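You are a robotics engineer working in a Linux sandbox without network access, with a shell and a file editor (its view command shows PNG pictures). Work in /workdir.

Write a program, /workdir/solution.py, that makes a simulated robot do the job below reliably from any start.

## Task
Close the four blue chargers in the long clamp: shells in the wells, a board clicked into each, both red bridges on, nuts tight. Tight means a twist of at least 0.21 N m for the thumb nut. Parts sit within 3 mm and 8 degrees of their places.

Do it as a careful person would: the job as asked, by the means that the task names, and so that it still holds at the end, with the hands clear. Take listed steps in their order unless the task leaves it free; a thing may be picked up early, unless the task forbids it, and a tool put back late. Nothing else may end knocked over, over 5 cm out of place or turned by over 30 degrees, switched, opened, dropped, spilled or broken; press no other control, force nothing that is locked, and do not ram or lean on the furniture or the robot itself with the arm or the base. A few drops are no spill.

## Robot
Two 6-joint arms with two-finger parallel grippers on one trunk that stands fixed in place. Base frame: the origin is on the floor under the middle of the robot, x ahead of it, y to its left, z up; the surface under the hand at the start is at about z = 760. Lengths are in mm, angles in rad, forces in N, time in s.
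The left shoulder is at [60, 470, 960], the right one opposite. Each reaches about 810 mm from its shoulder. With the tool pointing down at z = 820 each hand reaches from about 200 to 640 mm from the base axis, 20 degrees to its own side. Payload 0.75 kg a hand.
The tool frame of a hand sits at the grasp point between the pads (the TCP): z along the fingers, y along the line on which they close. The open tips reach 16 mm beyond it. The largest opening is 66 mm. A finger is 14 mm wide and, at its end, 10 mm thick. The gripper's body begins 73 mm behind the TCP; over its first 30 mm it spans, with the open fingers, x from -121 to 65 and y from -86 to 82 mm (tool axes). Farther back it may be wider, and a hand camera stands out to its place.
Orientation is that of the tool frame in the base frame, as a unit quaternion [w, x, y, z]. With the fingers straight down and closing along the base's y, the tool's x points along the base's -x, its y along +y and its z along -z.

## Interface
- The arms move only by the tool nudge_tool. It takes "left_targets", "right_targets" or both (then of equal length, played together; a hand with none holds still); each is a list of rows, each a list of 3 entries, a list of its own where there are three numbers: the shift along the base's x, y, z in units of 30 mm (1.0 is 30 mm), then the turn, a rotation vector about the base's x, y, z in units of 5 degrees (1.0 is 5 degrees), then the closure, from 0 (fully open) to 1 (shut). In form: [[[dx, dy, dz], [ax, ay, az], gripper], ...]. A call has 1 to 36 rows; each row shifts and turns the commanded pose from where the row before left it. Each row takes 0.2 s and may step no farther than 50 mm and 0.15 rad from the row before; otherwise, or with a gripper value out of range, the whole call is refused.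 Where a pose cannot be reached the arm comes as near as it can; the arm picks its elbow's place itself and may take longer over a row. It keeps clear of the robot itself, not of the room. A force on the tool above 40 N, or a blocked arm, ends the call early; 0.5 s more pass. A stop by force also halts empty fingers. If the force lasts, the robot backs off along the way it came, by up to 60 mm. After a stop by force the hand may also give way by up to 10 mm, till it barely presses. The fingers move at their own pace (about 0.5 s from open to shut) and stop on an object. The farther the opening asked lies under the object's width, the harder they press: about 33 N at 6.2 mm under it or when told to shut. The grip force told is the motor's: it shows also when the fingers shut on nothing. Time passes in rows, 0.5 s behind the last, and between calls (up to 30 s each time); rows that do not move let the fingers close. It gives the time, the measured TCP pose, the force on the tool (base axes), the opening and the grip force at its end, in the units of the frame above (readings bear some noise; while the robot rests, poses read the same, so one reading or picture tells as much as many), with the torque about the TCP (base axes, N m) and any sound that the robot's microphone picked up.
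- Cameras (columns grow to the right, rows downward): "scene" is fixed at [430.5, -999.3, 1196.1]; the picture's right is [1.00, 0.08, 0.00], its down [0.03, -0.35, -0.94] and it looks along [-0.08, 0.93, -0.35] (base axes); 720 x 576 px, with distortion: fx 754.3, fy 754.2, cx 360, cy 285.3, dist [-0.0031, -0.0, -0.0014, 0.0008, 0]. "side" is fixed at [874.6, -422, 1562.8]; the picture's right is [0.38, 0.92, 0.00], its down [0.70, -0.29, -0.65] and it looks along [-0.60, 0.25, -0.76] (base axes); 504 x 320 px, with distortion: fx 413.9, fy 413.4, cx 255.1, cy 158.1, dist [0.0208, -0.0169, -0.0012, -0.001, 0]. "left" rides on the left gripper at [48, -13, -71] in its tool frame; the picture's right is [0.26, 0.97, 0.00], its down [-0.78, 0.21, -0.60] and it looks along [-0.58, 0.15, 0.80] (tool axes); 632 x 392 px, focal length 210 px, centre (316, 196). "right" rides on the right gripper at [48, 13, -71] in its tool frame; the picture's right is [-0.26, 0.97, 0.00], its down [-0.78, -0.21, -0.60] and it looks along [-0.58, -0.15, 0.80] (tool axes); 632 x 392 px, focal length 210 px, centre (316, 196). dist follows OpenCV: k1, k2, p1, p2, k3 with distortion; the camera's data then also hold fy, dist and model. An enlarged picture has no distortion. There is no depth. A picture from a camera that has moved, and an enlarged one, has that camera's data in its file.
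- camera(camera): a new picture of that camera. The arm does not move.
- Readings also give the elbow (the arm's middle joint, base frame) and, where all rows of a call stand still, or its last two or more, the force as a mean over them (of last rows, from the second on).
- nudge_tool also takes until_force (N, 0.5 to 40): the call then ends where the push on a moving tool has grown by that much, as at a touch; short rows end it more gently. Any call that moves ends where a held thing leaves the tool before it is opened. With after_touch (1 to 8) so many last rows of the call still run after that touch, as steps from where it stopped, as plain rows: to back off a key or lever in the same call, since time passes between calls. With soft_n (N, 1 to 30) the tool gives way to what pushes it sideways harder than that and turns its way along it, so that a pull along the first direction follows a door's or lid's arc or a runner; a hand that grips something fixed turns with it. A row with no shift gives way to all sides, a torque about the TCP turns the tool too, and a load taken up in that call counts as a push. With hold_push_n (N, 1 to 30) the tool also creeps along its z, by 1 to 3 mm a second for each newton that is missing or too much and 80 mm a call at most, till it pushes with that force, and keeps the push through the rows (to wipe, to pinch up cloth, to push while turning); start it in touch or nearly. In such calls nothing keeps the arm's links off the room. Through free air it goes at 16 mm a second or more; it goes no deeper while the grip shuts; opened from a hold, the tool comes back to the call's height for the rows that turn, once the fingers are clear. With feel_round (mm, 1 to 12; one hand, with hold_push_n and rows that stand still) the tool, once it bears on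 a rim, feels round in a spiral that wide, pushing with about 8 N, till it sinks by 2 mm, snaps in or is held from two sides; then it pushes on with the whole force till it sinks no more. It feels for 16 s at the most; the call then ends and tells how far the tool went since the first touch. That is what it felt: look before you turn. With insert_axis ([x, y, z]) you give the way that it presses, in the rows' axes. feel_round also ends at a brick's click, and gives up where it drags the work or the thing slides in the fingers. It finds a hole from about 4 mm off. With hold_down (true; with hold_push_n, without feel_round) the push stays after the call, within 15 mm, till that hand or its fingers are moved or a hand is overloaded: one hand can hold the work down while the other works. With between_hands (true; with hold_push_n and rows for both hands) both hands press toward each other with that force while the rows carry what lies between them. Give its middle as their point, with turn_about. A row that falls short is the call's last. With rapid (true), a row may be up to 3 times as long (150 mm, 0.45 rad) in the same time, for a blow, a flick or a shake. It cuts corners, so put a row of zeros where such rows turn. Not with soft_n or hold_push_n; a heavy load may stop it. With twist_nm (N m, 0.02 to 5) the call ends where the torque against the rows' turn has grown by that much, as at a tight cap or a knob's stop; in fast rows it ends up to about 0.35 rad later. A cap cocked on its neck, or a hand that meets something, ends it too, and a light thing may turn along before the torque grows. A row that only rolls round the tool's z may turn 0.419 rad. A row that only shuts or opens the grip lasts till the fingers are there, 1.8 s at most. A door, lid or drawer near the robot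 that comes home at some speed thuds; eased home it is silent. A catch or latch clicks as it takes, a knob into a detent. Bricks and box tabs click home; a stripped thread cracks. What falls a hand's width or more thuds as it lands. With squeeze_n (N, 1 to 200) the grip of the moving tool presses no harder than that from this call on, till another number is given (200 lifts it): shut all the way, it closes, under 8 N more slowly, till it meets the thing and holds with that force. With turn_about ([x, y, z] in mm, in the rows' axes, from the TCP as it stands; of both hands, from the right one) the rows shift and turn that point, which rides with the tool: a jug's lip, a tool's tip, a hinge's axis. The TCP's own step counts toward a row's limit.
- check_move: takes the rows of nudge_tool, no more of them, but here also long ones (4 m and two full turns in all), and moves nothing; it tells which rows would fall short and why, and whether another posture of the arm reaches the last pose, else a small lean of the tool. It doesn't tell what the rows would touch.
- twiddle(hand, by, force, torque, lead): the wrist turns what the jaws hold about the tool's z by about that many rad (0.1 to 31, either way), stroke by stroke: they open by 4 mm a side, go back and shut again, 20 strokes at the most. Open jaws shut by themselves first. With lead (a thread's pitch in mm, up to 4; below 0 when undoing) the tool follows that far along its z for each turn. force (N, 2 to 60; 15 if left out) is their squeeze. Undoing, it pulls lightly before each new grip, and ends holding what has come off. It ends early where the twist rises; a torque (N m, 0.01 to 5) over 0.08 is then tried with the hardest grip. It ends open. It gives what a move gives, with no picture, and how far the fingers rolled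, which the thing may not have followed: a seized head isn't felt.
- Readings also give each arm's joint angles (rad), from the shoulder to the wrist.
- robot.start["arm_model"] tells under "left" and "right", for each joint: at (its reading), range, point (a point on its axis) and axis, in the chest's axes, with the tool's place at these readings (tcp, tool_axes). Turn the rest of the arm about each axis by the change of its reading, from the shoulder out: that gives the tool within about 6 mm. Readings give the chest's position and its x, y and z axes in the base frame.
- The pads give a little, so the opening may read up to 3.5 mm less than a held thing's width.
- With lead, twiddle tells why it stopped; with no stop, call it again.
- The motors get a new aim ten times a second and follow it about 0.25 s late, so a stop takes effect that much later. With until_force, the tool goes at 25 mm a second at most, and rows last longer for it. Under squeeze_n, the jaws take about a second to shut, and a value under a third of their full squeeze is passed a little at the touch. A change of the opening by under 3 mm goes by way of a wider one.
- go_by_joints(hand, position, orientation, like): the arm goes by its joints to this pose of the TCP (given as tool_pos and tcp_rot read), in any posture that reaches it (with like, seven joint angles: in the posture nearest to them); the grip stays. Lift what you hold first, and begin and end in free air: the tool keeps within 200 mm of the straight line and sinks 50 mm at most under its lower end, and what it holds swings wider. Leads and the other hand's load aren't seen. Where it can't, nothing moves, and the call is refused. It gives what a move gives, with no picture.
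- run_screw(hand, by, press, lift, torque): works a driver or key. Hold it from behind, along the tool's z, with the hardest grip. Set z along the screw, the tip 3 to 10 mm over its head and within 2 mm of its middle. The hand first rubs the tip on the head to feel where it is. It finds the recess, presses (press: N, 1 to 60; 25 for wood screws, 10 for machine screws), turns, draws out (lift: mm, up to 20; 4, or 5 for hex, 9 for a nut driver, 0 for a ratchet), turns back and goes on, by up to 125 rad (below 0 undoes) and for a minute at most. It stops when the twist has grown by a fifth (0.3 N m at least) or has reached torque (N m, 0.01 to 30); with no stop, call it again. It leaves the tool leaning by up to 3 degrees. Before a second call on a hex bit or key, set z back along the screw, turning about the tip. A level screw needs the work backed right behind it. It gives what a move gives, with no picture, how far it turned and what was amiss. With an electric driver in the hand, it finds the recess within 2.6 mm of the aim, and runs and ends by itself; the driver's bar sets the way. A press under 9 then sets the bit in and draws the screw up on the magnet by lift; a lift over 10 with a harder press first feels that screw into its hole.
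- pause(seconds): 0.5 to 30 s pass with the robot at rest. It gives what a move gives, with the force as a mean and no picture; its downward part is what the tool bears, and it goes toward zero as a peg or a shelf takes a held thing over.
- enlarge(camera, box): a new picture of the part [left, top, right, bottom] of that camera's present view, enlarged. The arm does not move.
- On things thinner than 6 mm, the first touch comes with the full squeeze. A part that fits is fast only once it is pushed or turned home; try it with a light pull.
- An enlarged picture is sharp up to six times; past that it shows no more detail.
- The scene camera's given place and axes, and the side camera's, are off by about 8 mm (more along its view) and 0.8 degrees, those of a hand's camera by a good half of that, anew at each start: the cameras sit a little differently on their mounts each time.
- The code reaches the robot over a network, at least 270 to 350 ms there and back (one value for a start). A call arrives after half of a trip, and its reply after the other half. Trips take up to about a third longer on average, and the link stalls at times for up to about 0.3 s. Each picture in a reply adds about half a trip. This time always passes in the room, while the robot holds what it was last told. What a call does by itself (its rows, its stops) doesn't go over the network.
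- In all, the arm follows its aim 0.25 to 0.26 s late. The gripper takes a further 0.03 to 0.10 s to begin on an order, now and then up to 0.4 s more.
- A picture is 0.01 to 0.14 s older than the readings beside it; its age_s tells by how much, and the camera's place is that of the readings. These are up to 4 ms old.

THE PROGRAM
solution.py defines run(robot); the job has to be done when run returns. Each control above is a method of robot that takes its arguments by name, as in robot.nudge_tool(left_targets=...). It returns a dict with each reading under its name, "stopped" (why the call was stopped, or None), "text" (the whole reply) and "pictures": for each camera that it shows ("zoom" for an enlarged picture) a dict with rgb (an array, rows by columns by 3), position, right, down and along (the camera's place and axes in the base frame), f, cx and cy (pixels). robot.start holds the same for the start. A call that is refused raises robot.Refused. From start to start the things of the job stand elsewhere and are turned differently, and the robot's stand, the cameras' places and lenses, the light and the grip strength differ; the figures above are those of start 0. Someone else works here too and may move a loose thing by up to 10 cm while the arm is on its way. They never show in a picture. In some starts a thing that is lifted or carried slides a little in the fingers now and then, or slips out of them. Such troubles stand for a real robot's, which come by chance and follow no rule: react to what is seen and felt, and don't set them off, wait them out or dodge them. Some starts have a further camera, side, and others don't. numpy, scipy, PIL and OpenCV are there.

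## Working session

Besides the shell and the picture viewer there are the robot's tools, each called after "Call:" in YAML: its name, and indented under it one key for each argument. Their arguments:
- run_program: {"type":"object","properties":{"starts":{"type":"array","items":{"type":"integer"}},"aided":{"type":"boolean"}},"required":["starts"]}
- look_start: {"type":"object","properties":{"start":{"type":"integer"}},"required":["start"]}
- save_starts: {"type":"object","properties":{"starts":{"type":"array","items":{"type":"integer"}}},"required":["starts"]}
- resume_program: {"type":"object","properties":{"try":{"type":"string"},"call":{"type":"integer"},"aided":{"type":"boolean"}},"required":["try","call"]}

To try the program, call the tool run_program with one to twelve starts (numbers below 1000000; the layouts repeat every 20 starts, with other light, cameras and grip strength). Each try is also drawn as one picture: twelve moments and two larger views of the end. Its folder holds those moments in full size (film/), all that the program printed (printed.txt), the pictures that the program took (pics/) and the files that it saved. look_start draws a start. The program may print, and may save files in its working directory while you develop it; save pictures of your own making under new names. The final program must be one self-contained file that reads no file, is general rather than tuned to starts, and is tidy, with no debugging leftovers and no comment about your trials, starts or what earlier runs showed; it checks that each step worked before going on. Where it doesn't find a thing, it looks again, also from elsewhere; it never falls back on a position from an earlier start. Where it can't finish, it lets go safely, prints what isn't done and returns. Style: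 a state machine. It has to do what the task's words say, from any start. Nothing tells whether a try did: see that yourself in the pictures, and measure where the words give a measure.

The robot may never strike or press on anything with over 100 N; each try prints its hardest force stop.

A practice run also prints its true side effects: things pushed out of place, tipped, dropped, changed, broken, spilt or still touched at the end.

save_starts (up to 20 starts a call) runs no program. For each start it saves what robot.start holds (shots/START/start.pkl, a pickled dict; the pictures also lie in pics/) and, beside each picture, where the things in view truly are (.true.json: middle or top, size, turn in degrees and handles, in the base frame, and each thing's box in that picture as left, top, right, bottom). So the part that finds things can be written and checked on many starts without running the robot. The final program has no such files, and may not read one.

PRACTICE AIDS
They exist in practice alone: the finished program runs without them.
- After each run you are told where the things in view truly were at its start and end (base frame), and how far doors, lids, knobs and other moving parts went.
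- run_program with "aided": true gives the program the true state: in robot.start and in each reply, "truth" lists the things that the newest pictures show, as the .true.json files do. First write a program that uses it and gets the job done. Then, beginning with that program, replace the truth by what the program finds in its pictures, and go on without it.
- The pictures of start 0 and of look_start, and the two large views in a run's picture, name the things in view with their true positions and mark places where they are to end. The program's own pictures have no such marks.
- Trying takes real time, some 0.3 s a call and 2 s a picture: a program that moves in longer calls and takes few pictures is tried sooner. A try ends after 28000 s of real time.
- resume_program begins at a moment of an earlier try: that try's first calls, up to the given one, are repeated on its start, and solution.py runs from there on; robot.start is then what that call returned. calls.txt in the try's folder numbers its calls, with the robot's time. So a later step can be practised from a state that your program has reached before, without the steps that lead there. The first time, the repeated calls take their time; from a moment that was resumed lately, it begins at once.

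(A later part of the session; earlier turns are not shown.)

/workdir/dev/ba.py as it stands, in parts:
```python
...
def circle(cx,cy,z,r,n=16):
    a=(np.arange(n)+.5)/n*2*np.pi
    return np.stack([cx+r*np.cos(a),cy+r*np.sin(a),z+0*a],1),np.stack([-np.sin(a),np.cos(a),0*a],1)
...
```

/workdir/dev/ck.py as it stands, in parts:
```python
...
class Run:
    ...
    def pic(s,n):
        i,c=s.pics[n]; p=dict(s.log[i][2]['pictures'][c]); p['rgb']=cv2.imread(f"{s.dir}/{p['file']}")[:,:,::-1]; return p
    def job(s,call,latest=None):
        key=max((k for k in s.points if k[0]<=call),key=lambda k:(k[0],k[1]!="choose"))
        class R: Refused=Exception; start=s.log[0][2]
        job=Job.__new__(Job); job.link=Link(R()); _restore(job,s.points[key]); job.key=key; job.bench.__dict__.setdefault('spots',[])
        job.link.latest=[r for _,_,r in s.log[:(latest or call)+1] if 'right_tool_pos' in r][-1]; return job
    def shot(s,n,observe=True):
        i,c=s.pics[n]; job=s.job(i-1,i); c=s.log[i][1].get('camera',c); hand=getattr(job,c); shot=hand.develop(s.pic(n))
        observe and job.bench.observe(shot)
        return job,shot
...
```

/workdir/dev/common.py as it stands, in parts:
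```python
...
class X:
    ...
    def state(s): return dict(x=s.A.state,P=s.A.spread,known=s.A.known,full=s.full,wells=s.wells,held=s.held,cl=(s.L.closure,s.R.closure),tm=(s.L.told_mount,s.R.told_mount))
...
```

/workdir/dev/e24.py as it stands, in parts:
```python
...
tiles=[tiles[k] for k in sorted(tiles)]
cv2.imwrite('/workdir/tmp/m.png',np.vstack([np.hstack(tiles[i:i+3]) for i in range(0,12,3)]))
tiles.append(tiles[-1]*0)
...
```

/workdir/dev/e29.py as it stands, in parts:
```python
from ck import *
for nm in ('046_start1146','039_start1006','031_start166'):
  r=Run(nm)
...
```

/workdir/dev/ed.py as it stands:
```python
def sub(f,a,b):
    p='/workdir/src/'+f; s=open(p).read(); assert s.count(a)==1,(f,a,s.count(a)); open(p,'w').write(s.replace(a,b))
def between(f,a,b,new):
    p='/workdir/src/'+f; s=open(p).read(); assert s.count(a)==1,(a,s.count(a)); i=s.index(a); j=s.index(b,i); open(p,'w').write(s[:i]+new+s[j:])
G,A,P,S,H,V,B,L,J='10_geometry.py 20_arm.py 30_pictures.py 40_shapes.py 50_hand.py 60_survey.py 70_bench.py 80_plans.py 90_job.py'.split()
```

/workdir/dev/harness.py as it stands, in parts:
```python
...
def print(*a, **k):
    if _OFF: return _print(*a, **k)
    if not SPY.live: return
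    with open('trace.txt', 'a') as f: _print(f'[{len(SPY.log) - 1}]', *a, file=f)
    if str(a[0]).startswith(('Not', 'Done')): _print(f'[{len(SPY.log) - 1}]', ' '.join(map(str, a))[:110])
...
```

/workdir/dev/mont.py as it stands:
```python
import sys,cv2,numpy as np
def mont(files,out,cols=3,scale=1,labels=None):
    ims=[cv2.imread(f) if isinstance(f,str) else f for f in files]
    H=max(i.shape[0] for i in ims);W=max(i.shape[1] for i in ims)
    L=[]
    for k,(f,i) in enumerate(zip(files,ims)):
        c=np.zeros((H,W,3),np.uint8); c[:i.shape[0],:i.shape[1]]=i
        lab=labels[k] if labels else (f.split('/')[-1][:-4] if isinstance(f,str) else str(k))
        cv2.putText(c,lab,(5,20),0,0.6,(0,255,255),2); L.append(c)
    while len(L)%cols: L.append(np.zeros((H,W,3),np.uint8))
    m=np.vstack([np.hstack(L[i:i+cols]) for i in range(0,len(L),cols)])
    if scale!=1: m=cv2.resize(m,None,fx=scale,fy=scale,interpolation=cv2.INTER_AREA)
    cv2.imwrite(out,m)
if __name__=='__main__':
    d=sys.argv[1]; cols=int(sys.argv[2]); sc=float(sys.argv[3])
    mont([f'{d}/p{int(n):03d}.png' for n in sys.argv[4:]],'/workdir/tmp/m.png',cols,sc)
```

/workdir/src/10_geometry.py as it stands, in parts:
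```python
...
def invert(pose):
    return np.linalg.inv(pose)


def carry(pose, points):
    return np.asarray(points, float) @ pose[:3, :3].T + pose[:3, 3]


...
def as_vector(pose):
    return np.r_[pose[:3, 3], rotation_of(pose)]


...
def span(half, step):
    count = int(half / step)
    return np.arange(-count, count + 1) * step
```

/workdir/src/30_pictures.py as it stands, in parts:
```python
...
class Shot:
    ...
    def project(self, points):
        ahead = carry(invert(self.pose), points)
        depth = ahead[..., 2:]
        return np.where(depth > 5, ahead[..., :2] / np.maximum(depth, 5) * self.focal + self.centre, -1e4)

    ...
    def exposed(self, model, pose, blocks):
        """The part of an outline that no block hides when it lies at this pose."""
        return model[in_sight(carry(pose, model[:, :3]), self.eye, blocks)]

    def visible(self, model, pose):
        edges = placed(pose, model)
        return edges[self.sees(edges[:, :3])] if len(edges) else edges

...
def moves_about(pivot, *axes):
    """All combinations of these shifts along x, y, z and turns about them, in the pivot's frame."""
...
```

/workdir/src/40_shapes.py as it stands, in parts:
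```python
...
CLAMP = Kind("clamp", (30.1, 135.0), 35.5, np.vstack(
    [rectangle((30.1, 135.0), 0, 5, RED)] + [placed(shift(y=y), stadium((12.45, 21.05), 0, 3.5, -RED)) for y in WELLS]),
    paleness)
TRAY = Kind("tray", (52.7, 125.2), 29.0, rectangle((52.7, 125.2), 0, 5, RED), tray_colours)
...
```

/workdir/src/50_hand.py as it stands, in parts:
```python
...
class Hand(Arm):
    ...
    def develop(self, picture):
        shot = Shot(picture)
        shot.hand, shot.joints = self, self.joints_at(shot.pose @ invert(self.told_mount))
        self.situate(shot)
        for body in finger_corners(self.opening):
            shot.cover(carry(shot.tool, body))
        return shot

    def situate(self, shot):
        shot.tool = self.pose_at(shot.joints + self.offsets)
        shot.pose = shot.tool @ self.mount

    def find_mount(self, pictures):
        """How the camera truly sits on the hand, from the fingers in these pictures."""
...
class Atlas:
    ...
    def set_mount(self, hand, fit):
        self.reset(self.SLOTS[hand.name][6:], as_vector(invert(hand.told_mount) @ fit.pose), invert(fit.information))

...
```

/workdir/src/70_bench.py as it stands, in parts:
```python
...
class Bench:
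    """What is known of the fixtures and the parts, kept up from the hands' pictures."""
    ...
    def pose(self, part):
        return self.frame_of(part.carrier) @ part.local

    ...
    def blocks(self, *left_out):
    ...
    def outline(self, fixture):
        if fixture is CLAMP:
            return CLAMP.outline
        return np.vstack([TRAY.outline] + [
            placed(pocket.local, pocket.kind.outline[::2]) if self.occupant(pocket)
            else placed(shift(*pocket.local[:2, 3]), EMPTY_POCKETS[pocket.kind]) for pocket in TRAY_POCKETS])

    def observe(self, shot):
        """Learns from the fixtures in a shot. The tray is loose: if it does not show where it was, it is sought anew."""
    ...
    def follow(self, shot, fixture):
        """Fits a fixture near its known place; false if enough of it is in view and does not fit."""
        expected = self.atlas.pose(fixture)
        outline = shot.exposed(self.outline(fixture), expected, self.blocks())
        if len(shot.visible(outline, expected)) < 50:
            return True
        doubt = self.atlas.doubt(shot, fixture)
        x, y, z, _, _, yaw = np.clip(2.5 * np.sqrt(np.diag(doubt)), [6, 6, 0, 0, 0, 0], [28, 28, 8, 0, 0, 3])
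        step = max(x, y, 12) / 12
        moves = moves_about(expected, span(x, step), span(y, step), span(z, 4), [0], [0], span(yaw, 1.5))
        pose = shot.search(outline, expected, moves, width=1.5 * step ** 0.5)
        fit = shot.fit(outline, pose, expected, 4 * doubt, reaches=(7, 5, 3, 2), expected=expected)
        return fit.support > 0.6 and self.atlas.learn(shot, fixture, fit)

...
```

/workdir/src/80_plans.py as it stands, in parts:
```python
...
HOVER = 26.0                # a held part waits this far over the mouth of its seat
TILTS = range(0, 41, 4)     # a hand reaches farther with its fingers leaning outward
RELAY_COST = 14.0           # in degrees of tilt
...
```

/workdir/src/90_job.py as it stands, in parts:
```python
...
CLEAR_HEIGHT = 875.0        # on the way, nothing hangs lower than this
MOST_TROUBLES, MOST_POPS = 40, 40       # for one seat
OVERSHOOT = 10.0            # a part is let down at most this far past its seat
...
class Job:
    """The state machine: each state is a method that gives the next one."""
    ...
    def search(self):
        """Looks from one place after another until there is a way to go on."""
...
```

```bash
cd /workdir; cat > dev/e30.py <<'E'
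from ck import *
r=Run('046_start1146'); job=r.job(125); ims=[]
for n in [2,5]+list(range(20,30)):
    i,c=r.pics[n]
    if c not in('left','right'): continue
    if i<125: 
        ims.append(np.ascontiguousarray(r.pic(n)['rgb'][:,:,::-1])); cv2.putText(ims[-1],f'{n} {c}',(5,20),0,.7,(0,255,255),2); continue
    job.link.latest=[x for _,_,x in r.log[:i+1] if 'right_tool_pos' in x][-1]
    sh=getattr(job,c).develop(r.pic(n)); b=job.bench
    before=[sh.project(carry(b.atlas.pose(f),b.outline(f)[:,:3])) for f in (CLAMP,TRAY)]
    b.observe(sh)
    im=np.ascontiguousarray(r.pic(n)['rgb'][:,:,::-1])
    for pts in before:
        for p in pts: cv2.circle(im,tuple(np.round(p).astype(int).tolist()),1,(0,0,255),-1)
    for f in (CLAMP,TRAY):
        for p in sh.project(carry(b.atlas.pose(f),b.outline(f)[:,:3])): cv2.circle(im,tuple(np.round(p).astype(int).tolist()),1,(0,255,255),-1)
    cv2.putText(im,f'{n} {c}',(5,20),0,.7,(0,255,255),2); ims.append(im)
    print(n,c,b.atlas.state[24:],np.degrees(getattr(job,c).offsets),[k.name for k in b.atlas.known])
ims=ims[-6:]
cv2.imwrite('/workdir/tmp/m.png',np.vstack([np.hstack(ims[i:i+2]) for i in range(0,6,2)]))
E
cd dev; python3 e30.py
```

```text
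20 right [ 515.58 -338.08   -0.32  505.32  -24.24   -4.52] [ 0.41  0.48 -0.38 -3.36 -0.65  2.18] ['tray', 'clamp']
21 right [ 515.58 -338.08   -0.32  505.32  -24.24   -4.52] [ 0.41  0.48 -0.38 -3.36 -0.65  2.18] ['tray', 'clamp']
22 right [ 515.39 -338.17   -0.36  505.34  -24.39   -4.57] [ 0.39  0.46 -0.28 -3.36 -0.64  2.23] ['tray', 'clamp']
23 right [ 515.29 -338.21   -0.37  505.21  -24.53   -4.57] [ 0.33  0.45 -0.29 -3.35 -0.7   2.22] ['tray', 'clamp']
24 right [ 515.01 -338.26   -0.42  505.34  -24.45   -4.64] [ 0.34  0.39 -0.17 -3.36 -0.67  2.33] ['tray', 'clamp']
25 left [ 515.01 -338.26   -0.42  505.34  -24.45   -4.64] [-0.13 -0.02  0.23 -2.8   2.43 -1.81] ['tray', 'clamp']
26 left [ 515.01 -338.26   -0.42  505.34  -24.45   -4.64] [-0.13 -0.02  0.23 -2.8   2.43 -1.81] ['tray', 'clamp']
   missed p0 tray s0.38/197
27 left [ 516.43 -343.26   -1.01  498.48   15.15   -2.43] [-2.46 -1.01  0.21 -0.57  2.21 -4.49] ['tray', 'clamp']
28 left [ 518.32 -349.4    -1.74  514.77   16.07   -1.82] [-2.7  -0.36  0.37  0.04  0.32 -4.78] ['tray', 'clamp']
29 left [ 518.49 -349.96   -1.8   515.88   15.91   -1.79] [-2.74 -0.41  0.44  0.04  0.12 -4.77] ['tray', 'clamp']
```

View /workdir/tmp/m.png

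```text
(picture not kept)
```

```bash
cd /workdir; cat > dev/e31.py <<'E'
import glob,re,numpy as np,sys
for f in sorted(glob.glob('/workdir/runs/0*/trace.txt')):
    nm=f.split('/')[-2]
    if nm[:3] not in sys.argv[1:]: continue
    out='';pend=False
    for l in open(f):
        if re.search(r'== 1[01] nut right.*to clamp',l): out+=' |'+l.split()[2][1]+'|'
        if 'heard pop' in l: pend=True
        m=re.search(r'rolls \d+ (.*) twist ([\d.]+) grip ([\d.]+)',l)
        if m and float(m[3])>15:
            v=[int(x) for x in m[1].replace('|',' ').split()]
            if pend: out+=f' p{np.mean(v[:-2][-6:]) if len(v)>2 else 0:.0f}/{len(v)-2}'; pend=False
            else: out+=f' OK{float(m[2])*100:.0f}/{len(v)}'
        if 'snap]' in l and '|0|' in out: out+='s'
        elif 'lower' in l and 'met=True' in l and re.search(r'p\d+/-?\d+\.?$|OK0/\d+\.?$',out): out+='.'
    print(nm,out)
E
python3 dev/e31.py 038 039 046
```

```text
038_start220  |1| |1| |1| |1| |1| |1| |1| |1| |1| |1|
038_start222  |1| |1| |1| |1| |1| |1| |1| |1|
038_start227  |1| |1| |1| |1| |1| |1| |1|
038_start233  |1| |1| |1| |1| |1| |1| |1| |1|
038_start236  |1| |1| |1| |1| |1| |1| |1| |1| |1| |1| |1|
038_start237  |1| |1| |1| |1| |1| |1| |1|
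039_start1001  |0| p22/20.s p20/18.s p20/17.s p16/11.s p19/15.s p17/14.s p15/9.s p15/6.s OK24/29 |1| OK25/23
039_start1002  |0| p16/8.s OK25/29 |1| OK25/28
039_start1003  |0| OK25/25 |1| OK25/25
039_start1004  |0| |0| OK27/33 |1| OK26/26
039_start1006  |0| |0| |0| p24/23.s p19/9.s p20/13.s OK24/27 |1| OK26/25
039_start1007  |0| p26/34s OK26/27 |1| |1| p23/26.s p19/11.s OK26/41
039_start1008  |0| OK5/37 OK25/27 |1| OK25/37
039_start1009  |0| OK25/28 |1| p22/22.s p22/24.s p20/17.s p19/17.s OK24/29
039_start1012  |0| p20/26.s OK25/23 |1| p19/20.s p16/23.s OK25/31
039_start1014  |0| p20/15.s p19/16.s p25/20.s OK24/26 |1| |1| OK26/33
039_start1016  |0| p17/22.s p21/15.s p16/13.s OK24/37 |1| p25/29.s p20/19.s p25/24s p0/1.s OK24/28
039_start1018  |0| OK26/40 |1| OK25/27
046_start1141  |0| OK28/40 |1| OK28/37
046_start1142  |0| p17/9.s OK27/36 |1| OK27/20
046_start1143  |0| p24/19.s OK27/38 |1| p19/19.s p21/14.s p18/26.s OK26/32
046_start1146 
046_start1147  |0| p25/24s p24/20.s OK27/33 |1| OK28/42
046_start1149  |0| p26/26s p23/19.s p21/20.s p28/38s OK26/19 |1| |1| |1| OK28/24
046_start1151  |0| OK28/40 |1| OK27/26
046_start1152  |0| OK27/31 |1| p20/16.s p16/7.s OK26/39
046_start1154  |0| p20/13.s p20/17.s p22/22.s p20/14.s p26/26.s p21/18.s p24/28.s p20/19.s OK24/24 |1| OK27/32
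046_start1155  |0| OK27/31 |1| OK27/41
046_start1156  |0| p22/17s p17/8.s p18/12.s p19/8.s p18/11.. OK0/1.. p19/13.s p17/17.s p17/17.s p20/14.s p20/21.s p18/18.s p24/24s p17/11.s p18/15.s p17/12.s p19/20.s p20/8.s p20/9.s p19/11.s p17/15.s p18/20s p16/19.s p18/21.s p18/20.s p23/21.s p16/11.s p16/11.s p18/11.s p18/15.s p6/9.s OK24/23 |1| p19/13s p11/2.s p19/14.s p24/22s OK26/28
046_start1159  |0| |0| OK27/17 |1| |1| OK28/21
```

```bash
cd /workdir; for f in dev/x[1-9].py dev/xlib.py; do echo "#### $f"; head -c 1500 $f; echo; done; ls old
```

```text
#### dev/x1.py
RESUME=('019_start8',534,'tighten'); VERBOSE=2
def _say(job,r):
    h=job.right; C=job.bench.atlas.pose(CLAMP)@shift(y=65)
    print('   tool',_v(carry(invert(C),h.pose[:3,3])),'lean',round(lean_of(h.pose@DOWN),1),'q6',round(h.joints[5],3),'w',h.opening,h.read('finger_force'),'F',h.force,'T',h.read('ft_torque'),'t',r.get('t'),'|',r.get('stopped'),'|',[l for l in r['text'].split('\n') if not l.startswith(('left','right','chest','t:'))])
def roll(h,by,n,rest=0,**k):
    z=h.told[:3,2]*np.degrees(by)/n/5
    return h.link.call('nudge_tool',right_targets=[[STILL,z.tolist(),h.closure]]*n+[[STILL,STILL,h.closure]]*rest,**k)
def tighten(self):
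    h=self.right; _say(self,self.link.latest); nut=h.load; h.load=None
    C=lambda:self.bench.atlas.pose(CLAMP)@shift(y=65)
    self.bench.place(nut,CLAMP,C()@shift(z=66.5))
    r=self.link.call('twiddle',hand='right',by=6.3,force=15,torque=.3,lead=1.25); _say(self,r)
    for i in range(8):
        h.lead=np.zeros(6); h.set_opening(44)
        shot=self.look(h); self.bench.confirm(shot,nut,3,(1,1,3,1,1,.1))
        tips=shift(z=TIP_Z); goal=C()@shift(z=nut.local[2,3]-11)@turn(z=-90-70)@DOWN
        h.sweep(shift(z=6)@goal@invert(tips)); h.lower(goal,tips,3,aim=.8); _say(self,self.link.latest)
        r=self.link.call('twiddle',hand='right',by=10,force=15,torque=.3,lead=1.25); _say(self,r)
        if r['stopped'] or len([k for k in r if not k.startswith(('left','right','chest'))])>6 or 'twist' in r['text']: break
    h.lead=np.zeros(6); h.set_
#### dev/x2.py
JOB[:]=[JOB[i] for i in (0,3,4,7,8,10)]; STOP=()
def _truth(job):
    h=job.right; r=job.link.call('camera',camera='right'); C=job.bench.atlas.pose(CLAMP)@shift(y=65)
    T=[t for t in r.get('truth',[]) if 'nut' in t['name'] and t['centre'][2]>830]
    return [(t['centre'][2],t['yaw'],t['tilt']) for t in T]
def _say(job,tag,truth=True):
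    h=job.right; C=job.bench.atlas.pose(CLAMP)@shift(y=65); r=job.link.latest
    print(tag,'tool',_v(carry(invert(C),h.pose[:3,3])),'lean',round(lean_of(h.pose@DOWN),1),'q6',round(np.degrees(h.joints[5]),1),'w',h.opening,h.read('finger_force'),'F',_v(h.force,0),'T',h.read('ft_torque'),r.get('heard') or '',_truth(job) if truth else '')
def twist(h): return -h.told[:3,2]@h.read('ft_torque')
def screw(self):
    h=self.right; nut=self.plan.part; _say(self,'begin')
    miss=lambda: gap(h.pose,self.bench.atlas.pose(CLAMP)@shift(0,65,nut.local[2,3]-11+TIP_Z))[:3]
    def back(to):
        h.set_opening(42); shot=self.look(h); self.bench.confirm(shot,nut,3,(1,1,3,1,1,.1))
        h.roll(to); _say(self,'back',0)
        for _ in range(3):
            if norm(miss()*[1,1,.7])<2.5: break
            h.roll(to+1.3,miss()*.8); h.roll(to); _say(self,'again',0)
    nudge=h.told[:3,3]+[0,0,3]-h.pose_at(h.command)[:3,3]
    for i in range(10):
        h.roll(STROKE,nudge); _say(self,'turned')
        if twist(h)>.12 and nut.local[2,3]<61: break
        back(-STROKE); nudge=miss()*.7-[0,0,1]
        h.set_opening(0,squeeze_n=12); _say(self,'shut',0)
    back(
#### dev/x3.py
def main(robot):
    link=Link(robot); h=Arm(link,'right'); C={'measured':h.told,'nominal':shift(*h.told[:3,3])@DOWN}
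    def rows(steps,rest=1):
        R=[[(s[:3]/30).tolist(),(s[3:]/5).tolist(),0.4] for s in steps]+[[STILL,STILL,0.4]]*rest
        for s in steps:
            for k in C: C[k]=advance(C[k],s)
        return link.call('nudge_tool',right_targets=R)
    def test(k):
        axis=C[k][:3,2].copy(); out=[]; q0=h.joints; P0=h.told
        for to in (0,-1.4,-2.8,-1.4,0,1.4,2.8,0,-2.8,0,2.0):
            by=np.degrees(to-h.joints[5]); n=int(abs(by)/8.2)+1
            rows([np.r_[0,0,0,axis*by/n]]*n); out.append(f'{to}:'+_v((h.joints-q0)[:5]*1000,0)+_v(h.told[:3,3]-P0[:3,3]))
        print(k,*out,sep='\n   ') if 0 else [print(k,o) for o in out]
    goal=shift(410,-250,900)@turn(z=-90)@DOWN
    rows([gap(h.told,goal)/14]*14); rows([np.r_[0,0,2.,0,0,0]]*3)
    test('measured'); test('nominal')
    P=h.told; q=Rotation.from_matrix(P[:3,:3]).as_quat()
    r=link.call('go_by_joints',hand='right',position=P[:3,3].tolist(),orientation=[q[3],*q[:3]]); print('gbj',_v(gap(P,h.told)),r['t'],r['text'][:300])
    C['gbj']=P; print('offs',*[_v(rotation_of(invert(P)@c),2) for c in C.values()]); test('gbj')
    axis=C['gbj'][:3,2]
    for by in (-23,-23):
        r=rows([np.r_[0,0,0,axis*by]]*5); print('fast',h.joints,r['t'])
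def _v(v, d=1): return '(' + ' '.join(f'{x:.{d}f}' for x in v) + ')'

#### dev/x4.py
# experiments: (a) is a board still clicked after a "pop"?  (b) feel_round
JOB[:]=[JOB[i] for i in (0,1,4,5,8,10)]; STOP=()
Planner.well_order=lambda s: JOB[:4]
def _tr(job,tag):
    r=job.link.call('camera',camera='right'); C=job.bench.atlas.pose(CLAMP)[:2,3]
    print('   TRUTH',tag,[(t['name'][-5:],t['centre'],t['yaw'],t['tilt']) for t in r.get('truth',[]) if abs(t['centre'][0]-C[0])<25 and abs(t['centre'][1]-C[1])<130])
def _pull(job,seat,tag):
    h=job.right; tips=shift(z=TIP_Z); job.plan=job.plan._replace(seat=seat); goal=job.seat_pose()@ACROSS
    h.closure=closure_for(17.5+0.5); job.travel(shift(z=30)@goal@invert(tips)); job.look(); goal=job.seat_pose()@ACROSS
    h.lower(shift(z=-8)@goal,tips,14,aim=.5,push=4)
    h.set_opening(0,squeeze_n=200); print('   pull',tag,'w',h.opening); h.rise(10,step=4); print('   pulled w',h.opening); _tr(job,'lifted '+tag)
    h.lower(shift(z=-8)@goal,tips,14,aim=1.5,push=4); h.set_opening(30); h.rise(25); _tr(job,'down '+tag)
_fin=Job.finish
def finish(job):
    h=job.right
    if MODE(job)=='pop' and not job.open_seats:
        _tr(job,'tight'); nutplan=job.plan; job.straddle()
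        for i in range(10):
            n=job.regrip(STROKE,200 if i==0 else 12); h.roll(-STROKE,n+[0,0,2.5]); print('   undo',i,round(job.standing(),1),h.twist)
            if job.standing()>6.3 and i>6: break
        h.set_opening(0,squeeze_n=200); h.rise(25); _tr(job,'nut off')
        job.travel(shift(300,-330,800)@ACROSS); h.lower(shift(300,-330,775)@ACRO
#### dev/x5.py
# tightening experiments
_Y=[None,0.]
def show(job,tag=''):
    h=job.hand; r=job.link.latest; C=job.bench.pose(job.plan.seat)[:2,3]
    T=[t for t in r.get('truth',[]) if abs(t['centre'][0]-C[0])<12 and abs(t['centre'][1]-C[1])<50 and 'clamp' not in t['name']]
    nut=[t for t in T if 'nut' in t['name']]
    if nut:
        y=nut[0]['yaw']
        if _Y[0] is not None: _Y[1]+=-wrap(y-_Y[0]+SENSE[0]*120)+SENSE[0]*120
        _Y[0]=y
    s=' '.join(f"{t['name'][-5:-3]}{t['centre'][0]-round(C[0]):.0f},{t['centre'][2]%100:.0f},{wrap(t['yaw']+90,180):.0f}" for t in T if 'nut' not in t['name'] and 'shell' not in t['name'])
    print(f"   {tag} nut {_Y[1]:.0f} z{nut[0]['centre'][2]%100 if nut else 0:.0f} tw {h.twist:.2f} F",_v(h.force,0),'T',_v(h.read('ft_torque')[:2],2),f"z{h.told[2,3]:.1f} w{h.opening}",s,(r.get('heard') or '').upper())
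SENSE=[1]
def state(job): return job.link.heard.count('snap')-job.link.heard.count('pop')
def fine(job,grip,goal,step=0.15,every=3,start=-STROKE,**o):
    """strokes in small steps until the twist is at goal or the stroke is used up"""
    h=job.hand; n=job.regrip(start,grip); show(job,f'grip{grip}'); tw=[0]*3; k=0
    while h.command[5]<STROKE and np.mean(tw[-3:])<goal:
        h.roll(h.command[5]+step,n*step/(STROKE-start) if o.get('nudge',1) else STILL); tw.append(h.twist); k+=1
        if k%every==0 or job.link.latest.get('heard'): show(job,'  '+' '.join(f'{x:.2f}' for x in tw[-every:]))
    return np.mean(tw[-3:])
def press_bridge(job,push=20
#### dev/x6.py
# after the job: at what twist does each nut go on turning, and when do the boards pop?
_nuts=[]; _vf=Job.verify
def verify(job):
    r=_vf(job)
    if job.plan.seat in NUT_SEATS: _nuts.append(job.plan)
    return r
Job.verify=verify; _fin=Job.finish
def finish(job):
    r=_fin(job); h=job.right
    if job.open_seats: return r
    print('   clicks',job.link.clicks,'t',job.link.latest['t'])
    with suppress(Trouble):
        for plan in _nuts[:1]:
            job.plan=plan; job.straddle(); job.regrip(-1.0,200); C=job.bench.pose(plan.seat)[:2,3]; c=job.link.clicks; out=[]; y0=None
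            for k in range(22):
                h.roll(h.command[5]+(.02 if k<6 else .06))
                y=[t['yaw'] for t in job.link.latest.get('truth',[]) if 'nut' in t['name'] and norm(t['centre'][:2]-C)<8]; y=y[0] if y else 0; y0=y if y0 is None else y0
                out.append(f'{h.twist*100:.0f}@{wrap(y0-y):.0f}'+'POP'*(job.link.clicks<c))
                if job.link.clicks<c: break
            print('   AFTER',*out); h.set_opening(NUT.opening); h.rise(30,step=12)
    return r
Job.finish=finish

#### dev/x7.py
# enlarged pictures of the load, and the prong fit
PRONGS=np.vstack([placed(shift(y=y),rectangle((2.9,.55),-38,.7,RED)) for y in (-6.35,6.35)])
OUTER=stadium((9.85,19.1),0,1.5,ANY_CHANGE)
_cl=Bench.confirm_load
def confirm_load(s,shot):
    h=shot.hand; expected=s.pose(h.load); r=_cl(s,shot); P=s.pose(h.load); z=h.close_up(shot.project(P[:3,3])); z.uncover()
    if h.load.kind is SHELL and r:
        eye=carry(invert(P),z.eye); rim=np.vstack([SHELL.outline,OUTER]); sp=[.4,5,5,8,.4,.6]
        f=z.fit(rim,P,P,sp,reaches=(6,4)); Q=f.pose
        cross=PRONGS[:,:2]+(eye[:2]-PRONGS[:,:2])*38/(38+eye[2]); pr=PRONGS[(abs(cross)<[7,13]).all(1)]
        if len(pr)>8:
            Q=z.search(pr,Q,moves_about(Q,[0],[0],[0],span(8,.25),span(1,.5),[0])); g=z.fit(np.vstack([rim,pr]),Q,Q,sp,reaches=(4,3)); Q=g.pose
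            k=z.fit(pr,Q,Q,[.01]*6,reaches=(2,)).support
        else: k=-1
        print('   zoom',f'p{SPY.n}','eye',_v(eye),'rim',_v(as_vector(invert(P)@f.pose)),'prongs',_v(as_vector(invert(P)@Q)),len(pr),f'{k:.2f}')
        if k>.5: s.place(h.load,h,Q)
    return r
Bench.confirm_load=confirm_load

#### dev/x8.py
def trial(job):
    h=job.hand; part=job.plan.part
    def T(): return [(t['name'][-5:],t['centre'],t['yaw'],t['tilt']) for t in job.link.latest['truth'] if t['name'] in('tested board','blue shell') and abs(t['centre'][1]+228)<10]
    job.check_seat(); top=job.bench.pose(part); tips=shift(0,0,TIP_Z)
    h.set_opening(18.5); h.sweep(shift(z=12)@upright(top)@ACROSS@invert(tips))
    h.lower(shift(z=-3.2)@upright(top)@ACROSS,tips,4,aim=.6,push=4); h.set_opening(0,squeeze_n=200); _print('grip',h.opening,T())
    h.rise(9,step=3); _print('lifted',h.opening,T(),job.link.clicks)
    h.lower(shift(z=-5)@upright(top)@ACROSS,tips,4,aim=.6,push=4); _print('down',h.opening,T(),job.link.clicks); h.set_opening(29); h.rise(30)
    job.link.clicks=1; job.open_seats[:]=job.open_seats[:2]
    return job.verify
Job.trial=trial
_ck=Job.click
def click(job):
    r=_ck(job); _print('clicks',job.link.clicks); raise _End
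Job.click=click

#### dev/x9.py
# styles of tightening against pops
_sv=Job.survey
def survey(job):
    r=_sv(job); job.open_seats[:]=[JOB[i] for i in (0,1,4,5,8,10)]; return r
Job.survey=survey
_k=[0]; MOST_TROUBLES=99; MOST_STROKES=99; _res=[]
def tighten(job):
    h=job.hand; C=job.bench.pose(job.plan.seat)[:2,3]
    def yaw(name):
        y=[t['yaw'] for t in job.link.latest.get('truth',[]) if name in t['name'] and norm(t['centre'][:2]-C)<8]; return y[0] if y else 0
    style='BCADBCAD'[_k[0]%8]; _k[0]+=1
    job.regrip(-1.0,FULL_GRIP); y0=yaw('nut'); b0=yaw('bridge'); tw=[0.0]*8; note=''
    if style=='A':
        while h.command[5]<STROKE and np.mean(tw[-8:])<.25 and job.unclicked()<=0:
            h.roll(h.command[5]+(0.04 if max(tw[-3:])>.15 else 0.1)); tw.append(h.twist)
    else:
        step,n,lim={'B':(.07,36,.24),'C':(.145,20,.22),'D':(.4,8,.18)}[style]
        z=h.pose_at(h.command)[:3,2]; rows=[[STILL,(z*np.degrees(step)/5).tolist(),h.closure]]*n
        rep=job.link.call('nudge_tool',right_targets=rows,twist_nm=lim); note=str(rep['stopped'])[:60]; h.command,h.lead=h.joints_at(h.told),np.zeros(6); tw.append(h.twist)
    pop=job.unclicked()>0; y1=yaw('nut'); a=h.joints_at(h.told)[5]
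    if style!='A':
        h.take_command() if 0 else None
    _res.append(f'{style}{"P" if pop else "-"}{np.mean(tw[-8:] if style=="A" else tw[-1:])*100:.0f}@{y1:.0f}')
    print('   TRIAL',_res[-1],'turned',round(wrap(y0-y1)),'wrist',round(a+1,2),'bridge',b0,yaw('bridge'),note)
    h.roll(h.command[5]-1.6); _res[
#### dev/xlib.py
import numpy as np, pickle, time, cv2
from scipy.spatial.transform import Rotation as Rot
np.set_printoptions(precision=2,suppress=True,linewidth=200)
def T(R=np.eye(3),p=(0,0,0)):
    M=np.eye(4); M[:3,:3]=R; M[:3,3]=p; return M
def rv(v): return Rot.from_rotvec(v).as_matrix()
def rx(d): return rv([np.radians(d),0,0])
def ry(d): return rv([0,np.radians(d),0])
def rz(d): return rv([0,0,np.radians(d)])
DOWN=np.diag([-1.,1,-1])
def pose(r,h):
    q=r[h+'_tcp_rot']
    return T(Rot.from_quat([*q[1:],q[0]]).as_matrix(),r[h+'_tool_pos'])
class X:
    def __init__(s,robot):
        s.robot=robot; s.r=robot.start; s.log=[]
        s.cmd={h:pose(s.r,h) for h in('left','right')}
        s.g={h:0. for h in s.cmd}
        s.n=0
    def call(s,name,**k):
        r=getattr(s.robot,name)(**k)
        if 'right_tool_pos' in r: s.r=r
        e=dict(name=name,args=k,reply={a:b for a,b in r.items() if a!='pictures'},cmd={h:m.copy() for h,m in s.cmd.items()},r={a:b for a,b in s.r.items() if a not in('pictures','text')})
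        for c,p in r.get('pictures',{}).items():
            s.n+=1
            e['pic']={a:b for a,b in p.items() if a!='rgb'}; e['file']=f'p{s.n:03d}.png'
            cv2.imwrite(e['file'],p['rgb'][:,:,::-1])
        s.log.append(e)
        return r
    def rows(s,h,M,g,step=25,astep=6):
        d=M[:3,3]-s.cmd[h][:3,3]; w=np.degrees(Rot.from_matrix(M[:3,:3]@s.cmd[h][:3,:3].T).as_rotvec())
        n=int(max(np.linalg.norm(d)/step,np.linalg.norm(w)/astep))+1
        s.cmd[h]=M.
final_039.py
final_041.py
final_045.py
src1
src_025
src_030
src_031
src_036
src_038
src_041
src_045
```

```bash
cd /workdir; cat > dev/e32.py <<'E'
"""replays the survey; lists every follow() of the left hand with what it learnt"""
from ck import *
import ck,os
names=[d for d in sorted(os.listdir('/workdir/runs')) if d[:3] in sys.argv[1:] and os.path.exists(f'/workdir/runs/{d}/points.pkl')]
rec=[]
f0=Bench.follow
def follow(s,shot,fx):
    exp=s.atlas.pose(fx); n=len(shot.visible(shot.exposed(s.outline(fx),exp,s.blocks()),exp)); shot.__dict__.pop('last',None)
    r=f0(s,shot,fx)
    if shot.hand.name=='left' and n>=50: rec.append(f'{fx.name} n{n} s{shot.last.support:.2f}/{shot.last.count} {r} moved {np.round(as_vector(invert(exp)@shot.last.pose)[[0,1,2,5]]).astype(int).tolist()}')
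    return r
Bench.follow=follow
ck.print=lambda *a,**k:None
import builtins
for nm in names:
    r=Run(nm); call=min(k[0] for k in r.points if k[1]=='choose'); last=r.job(10**6)
    class R: Refused=Exception; start={**r.log[0][2],'pictures':{c:r.pic(int(p['file'][1:-4])) for c,p in r.log[0][2]['pictures'].items()}}
    job=Job(R()); shots=[]
    for hand in (job.left,job.right):
        ns=[n for n,(i,c) in sorted(r.pics.items()) if i<=call and c==hand.name]; pics=[r.pic(n) for n in ns]
        job.bench.atlas.set_mount(hand,hand.find_mount(pics)); shots=[hand.develop(p) for p in pics]+shots
    rec.clear()
    for sh in shots: sh.hand.situate(sh); job.bench.observe(sh)
    builtins.print(nm,int(nm.split('start')[1])%20,np.round(np.degrees(job.left.offsets),1),'end',np.round(np.degrees(last.left.offsets),1),*rec,sep=' | ',flush=True)
E
cd dev; python3 e32.py 046 039 034
```

```text
034_start180 | 0 | [ 1.1  0.3  0.1 -3.8  2.3  1.1] | end | [0. 0. 0. 0. 0. 0.] | tray n252 s0.99/243 True moved [-7, -22, 9, -1]
034_start183 | 3 | [-1.1  0.2 -0.   1.6  0.3 -0.8] | end | [-1.  -0.2  0.3  1.7  0.4 -0.4] | clamp n68 s0.86/74 True moved [0, 12, -3, 2] | tray n317 s0.97/313 True moved [-1, -2, -3, 1] | tray n207 s0.97/207 True moved [-2, 0, 2, 0]
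034_start184 | 4 | [ 0.2 -0.   0.1  1.   0.2 -1.4] | end | [ 0.1  0.2  0.1  0.2 -1.1 -2.6] | clamp n94 s0.83/80 True moved [21, 9, 0, 2] | tray n241 s0.85/246 True moved [-1, 0, 0, 0]
034_start185 | 5 | [ 1.2  0.3  0.2 -2.2 -1.2  2.1] | end | [ 1.8  0.2  0.3 -3.2 -1.3  2.6] | tray n356 s0.98/345 True moved [-7, -5, 4, -1] | tray n143 s1.00/142 True moved [0, 0, 1, 0]
034_start187 | 7 | [-0.9 -0.3  0.1  3.  -2.8  2.7] | end | [-0.3  0.1 -0.3  2.4 -3.2  3.3] | clamp n137 s0.97/171 True moved [-18, 11, -31, -5] | tray n297 s0.98/298 True moved [-2, 2, 6, 0] | tray n168 s0.96/166 True moved [-3, -1, 0, 0]
034_start190 | 10 | [ 0.9  0.2  0.2 -3.1 -2.5 -1.5] | end | [ 1.7  0.3 -0.  -4.  -2.3 -0.9] | clamp n86 s0.81/139 True moved [-16, 18, -8, 3] | tray n298 s0.81/298 True moved [0, -1, -1, 0] | tray n179 s0.99/158 True moved [1, -1, 5, 0]
034_start191 | 11 | [-0.7 -0.   0.3  0.6  1.4  0. ] | end | [-0.7 -0.2  0.4  0.9  1.3 -0.3] | clamp n70 s0.94/56 True moved [1, -13, 8, -1] | tray n255 s0.99/257 True moved [-1, -1, 0, 0] | tray n63 s1.00/63 True moved [0, 0, 0, 0]
034_start193 | 13 | [-0.1 -0.1  0.1  1.8 -1.7  0.1] | end | [-0.1  0.1 -0.3  1.6 -1.7 -0.1] | clamp n103 s0.87/136 True moved [3, 15, -16, -1] | tray n346 s0.95/347 True moved [-1, 1, 2, 0] | tray n201 s0.96/201 True moved [-1, 0, 1, 0]
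034_start195 | 15 | [-0.2 -0.   0.1  1.3 -1.3 -0.3] | end | [-0.4  0.1 -0.1  1.1 -1.2 -0.6] | clamp n109 s0.96/128 True moved [4, 5, -13, -1] | tray n271 s0.95/270 True moved [-1, 3, 4, 0] | tray n127 s0.96/130 True moved [0, 1, 0, 0]
034_start196 | 16 | [-0.5  0.3  0.3 -0.3 -0.2  0.9] | end | [-0.3  0.1  0.5 -0.6 -0.4  0.3] | clamp n50 s0.86/39 True moved [-13, -10, 8, -2]
034_start197 | 17 | [ 0.3 -0.2  0.2 -0.9 -1.6 -2.2] | end | [ 0.3  0.   0.1 -1.  -2.3 -2.2] | clamp n93 s0.97/94 True moved [9, 12, -7, 1] | tray n307 s0.99/303 True moved [0, -4, -2, 0] | tray n155 s0.99/143 True moved [2, -6, 3, 0]
034_start199 | 19 | [-0.5  0.1  0.1 -0.6 -0.1 -1.5] | end | [ 0.1 -0.1  0.4 -0.9  0.2 -0.6] | clamp n141 s0.97/150 True moved [-2, 0, 2, 2] | tray n274 s0.97/274 True moved [0, 0, 2, 0] | tray n110 s0.97/110 True moved [0, 0, 0, 0]
039_start1001 | 1 | [ 0.7  0.2  0.3 -1.3 -0.9 -0.7] | end | [ 0.4  0.3  0.1 -1.8 -1.  -0.6] | clamp n70 s0.98/69 True moved [5, -1, 3, 2] | tray n282 s0.99/282 True moved [-2, 2, 2, 0] | tray n248 s0.99/247 True moved [0, 0, 1, 0]
039_start1002 | 2 | [ 0.3  0.3 -0.  -3.3 -0.6  2.8] | end | [ 1.9  0.3 -0.  -4.2 -0.8  4. ] | clamp n119 s0.59/164 False moved [-26, 16, -8, -1] | tray n287 s0.96/279 True moved [-14, -23, -2, -4] | tray n89 s0.97/88 True moved [-4, -2, -1, 0]
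039_start1003 | 3 | [-0.8  0.2 -0.1  1.4  0.6 -0.3] | end | [-0.9 -0.1  0.1  1.5  0.7 -0.2] | clamp n63 s0.88/68 True moved [-1, 7, -2, 2] | tray n303 s0.99/303 True moved [-3, 1, -2, 1] | tray n139 s0.97/136 True moved [3, 2, 1, 0]
039_start1004 | 4 | [ 0.2 -0.   0.1  0.4 -0.2 -2. ] | end | [ 0.   0.3 -0.1 -0.1 -0.9 -2.7] | clamp n74 s1.00/50 True moved [19, 10, -1, 2] | tray n204 s0.98/202 True moved [-1, -1, 0, 0]
039_start1006 | 6 | [0. 0. 0. 0. 0. 0.] | end | [ 0.6  0.4 -0.4 -0.  -1.8 -4.2]
039_start1007 | 7 | [-0.6 -0.3  0.3  3.3 -2.4  3.8] | end | [-0.5  0.2 -0.3  2.4 -3.4  3.4] | clamp n135 s0.84/164 True moved [-18, 12, -26, -6] | tray n301 s0.85/301 True moved [-1, 0, 3, 0] | tray n181 s0.80/183 True moved [-4, -2, 2, 0]
039_start1008 | 8 | [ 1.   0.3  0.3 -2.5 -2.4  1.2] | end | [ 1.3  0.2  0.  -2.8 -2.2  1.3] | clamp n67 s0.87/132 True moved [-24, 14, -5, 0] | tray n252 s0.95/240 True moved [-1, 1, 5, 0]
039_start1009 | 9 | [ 0.5 -0.1  0.1 -2.4  0.7 -2.6] | end | [ 1.5  0.2  0.  -3.3  0.3 -2. ] | clamp n172 s0.98/132 True moved [11, -9, 11, 2] | tray n250 s0.93/249 True moved [0, -2, -3, 0] | tray n131 s0.88/131 True moved [1, -1, 0, 0]
039_start1012 | 12 | [-0.2  0.2  0.1  0.6 -0.2 -0.1] | end | [-0.1  0.1 -0.1  0.9 -0.1  0.2] | clamp n98 s1.00/88 True moved [5, -2, -1, 0] | tray n201 s0.99/203 True moved [-2, 3, 4, 0]
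039_start1014 | 14 | [-0.9 -0.4  0.2  3.8 -0.7  0.2] | end | [-0.8 -0.5  0.2  3.7 -0.6  0.5] | clamp n94 s0.95/128 True moved [11, 10, -24, -1] | clamp n124 s0.96/123 True moved [-2, -2, 1, 0] | tray n193 s0.98/193 True moved [0, 0, 0, 0]
039_start1016 | 16 | [-0.7  0.2  0.4  0.4 -0.2  0.3] | end | [-0.5  0.7 -0.5 -0.5 -0.   0.2] | clamp n176 s0.81/165 True moved [-7, -6, 5, -1] | tray n276 s0.90/275 True moved [-1, 1, 3, 0] | tray n128 s1.00/124 True moved [0, 1, 1, 0]
039_start1018 | 18 | [-0.  -0.1  0.4 -1.4 -1.6  3.8] | end | [ 0.7 -0.2  0.3 -1.7 -1.3  4.5] | clamp n119 s0.96/92 True moved [-48, -13, -6, -7]
046_start1141 | 1 | [ 0.5  0.3  0.3 -1.5 -0.6 -0.4] | end | [ 0.4  0.4  0.1 -1.6 -0.8 -0.4] | clamp n99 s0.98/93 True moved [-3, -3, 4, 2] | tray n357 s0.99/357 True moved [-1, 4, 3, 0] | tray n245 s0.98/245 True moved [-1, 1, 1, 0]
046_start1142 | 2 | [ 0.9  0.2 -0.  -2.9 -0.5  3.3] | end | [ 1.8  0.1  0.2 -4.3 -1.2  3.9] | tray n258 s0.81/247 True moved [3, -13, -3, -4] | tray n65 s0.65/55 True moved [-2, -3, 2, -1]
046_start1143 | 3 | [-1.1  0.2 -0.3  1.3  0.1 -1.1] | end | [-1.   0.1 -0.3  1.3  0.7 -0.6] | clamp n68 s0.97/72 True moved [-1, 8, -5, 2] | tray n302 s0.99/301 True moved [-2, 0, -1, 1] | tray n144 s0.98/153 True moved [-1, 3, -2, 0]
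046_start1146 | 6 | [-0.1 -0.   0.2 -2.5  2.3 -1.4] | end | [-3.4 -0.3  0.4 -0.1 -0.4 -5.1] | tray n199 s0.76/169 True moved [-7, -26, 2, 2]
046_start1147 | 7 | [-0.7 -0.3  0.2  2.9 -2.7  3.3] | end | [-0.5  0.1 -0.2  2.6 -3.1  3.3] | clamp n197 s0.98/230 True moved [-11, 7, -26, -5] | tray n294 s0.97/295 True moved [-3, 3, 5, 0] | clamp n133 s0.95/139 True moved [-2, -1, 1, 0] | tray n218 s0.97/220 True moved [-2, 0, 0, 0]
046_start1149 | 9 | [ 0.5 -0.1  0.2 -2.3  0.7 -2.3] | end | [ 1.8  0.   0.4 -3.4  0.1 -1.5] | clamp n235 s0.88/223 True moved [7, -11, 10, 2] | tray n296 s0.83/297 True moved [0, -2, -2, 0] | tray n143 s0.80/133 True moved [3, -1, 1, 0]
046_start1151 | 11 | [-0.6 -0.1  0.2  0.6  1.6  0.5] | end | [-0.6 -0.1  0.4  0.9  1.8  0.2] | clamp n143 s0.94/127 True moved [1, -17, 11, -1] | tray n286 s0.98/286 True moved [-1, 1, 2, 0] | tray n65 s1.00/65 True moved [-3, 3, -1, 0]
046_start1152 | 12 | [-0.   0.2  0.   0.7 -0.1  0.2] | end | [ 0.   0.1 -0.   0.6 -0.1  0.1] | clamp n96 s0.98/102 True moved [2, 2, -4, 0] | tray n248 s0.98/248 True moved [-1, 3, 1, 0] | tray n52 s1.00/52 True moved [2, 0, 0, 0]
046_start1154 | 14 | [-0.9 -0.4  0.1  3.6 -0.6  0.7] | end | [-0.9 -0.3  0.3  3.8 -0.4  0.5] | clamp n72 s0.88/91 True moved [2, 10, -22, -2] | tray n272 s0.97/272 True moved [-1, -1, 2, 0] | tray n101 s1.00/105 True moved [-1, 0, 0, 0]
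046_start1155 | 15 | [-0.3 -0.2  0.3  1.5 -1.1 -0.3] | end | [-0.3 -0.  -0.1  1.1 -1.2 -0.7] | clamp n107 s0.87/129 True moved [6, 7, -11, 0] | tray n288 s0.85/287 True moved [0, 0, 2, 0] | tray n155 s0.98/156 True moved [-1, -1, 2, 0]
046_start1156 | 16 | [-0.3 -0.1  0.1 -0.5  0.8  0.7] | end | [-0.6  0.1  0.7 -0.2 -0.4  0.5] | clamp n87 s0.94/74 True moved [-10, -13, 8, -1]
046_start1159 | 19 | [-0.2  0.2  0.1 -0.4 -0.2 -1.2] | end | [ 0.2  0.   0.2 -1.  -0.  -0.8] | clamp n98 s0.96/97 True moved [3, 1, 2, 2] | tray n313 s0.98/312 True moved [-1, 1, 1, 0] | tray n154 s0.99/149 True moved [1, 0, 1, 0]
```

```bash
cd /workdir; cat > /tmp/e.py <<'E'
from ed import *
sub(B,'[28, 28, 8, 0, 0, 3])','[48, 48, 8, 0, 0, 3])')
sub(B,'''        step = max(x, y, 12) / 12
        moves = moves_about(expected, span(x, step), span(y, step), span(z, 4), [0], [0], span(yaw, 1.5))''','''        step = np.clip(max(x, y) / 12, 1, 2.5)
        moves = moves_about(expected, span(x, step), span(y, step), span(z, 4), [0], [0], span(yaw, 1.5))''')
sub(L,'TILTS = range(0, 41, 4) ','TILTS = range(0, 53, 4) ')
sub(J,'MOST_POPS = 40, 40 ','MOST_POPS = 40, 80 ')
E
cd dev; PYTHONPATH=. python3 /tmp/e.py; sed -i "s/rec.append(f'{fx.name} n{n}/rec.append(f'{fx.name} doubt{np.round(dd).astype(int).tolist()} n{n}/; s/^    r=f0(s,shot,fx)/    dd=2.5*np.sqrt(np.diag(s.atlas.doubt(shot,fx))); r=f0(s,shot,fx)/" e32.py; time python3 e32.py 046 039 034 031 036 038 | cut -c1-210
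```

```text
Traceback (most recent call last):
  File "/workdir/dev/e32.py", line 23, in <module>
    for sh in shots: sh.hand.situate(sh); job.bench.observe(sh)
                                          ~~~~~~~~~~~~~~~~~^^^^
  File "<string>", line 967, in observe
  File "/workdir/dev/e32.py", line 9, in follow
    dd=2.5*np.sqrt(np.diag(s.atlas.doubt(shot,fx))); r=f0(s,shot,fx)
                                                       ~~^^^^^^^^^^^
  File "<string>", line 1707, in g
  File "<string>", line 983, in follow
  File "<string>", line 497, in search
  File "<string>", line 457, in rise
  File "<string>", line 408, in sample
cv2.error: OpenCV(4.12.0) /io/opencv/modules/imgproc/src/imgwarp.cpp:1713: error: (-215:Assertion failed) dst.cols < SHRT_MAX && dst.rows < SHRT_MAX && src.cols < SHRT_MAX && src.rows < SHRT_MAX in function 'remap'


real	0m3.781s
user	0m4.232s
sys	0m0.671s
```

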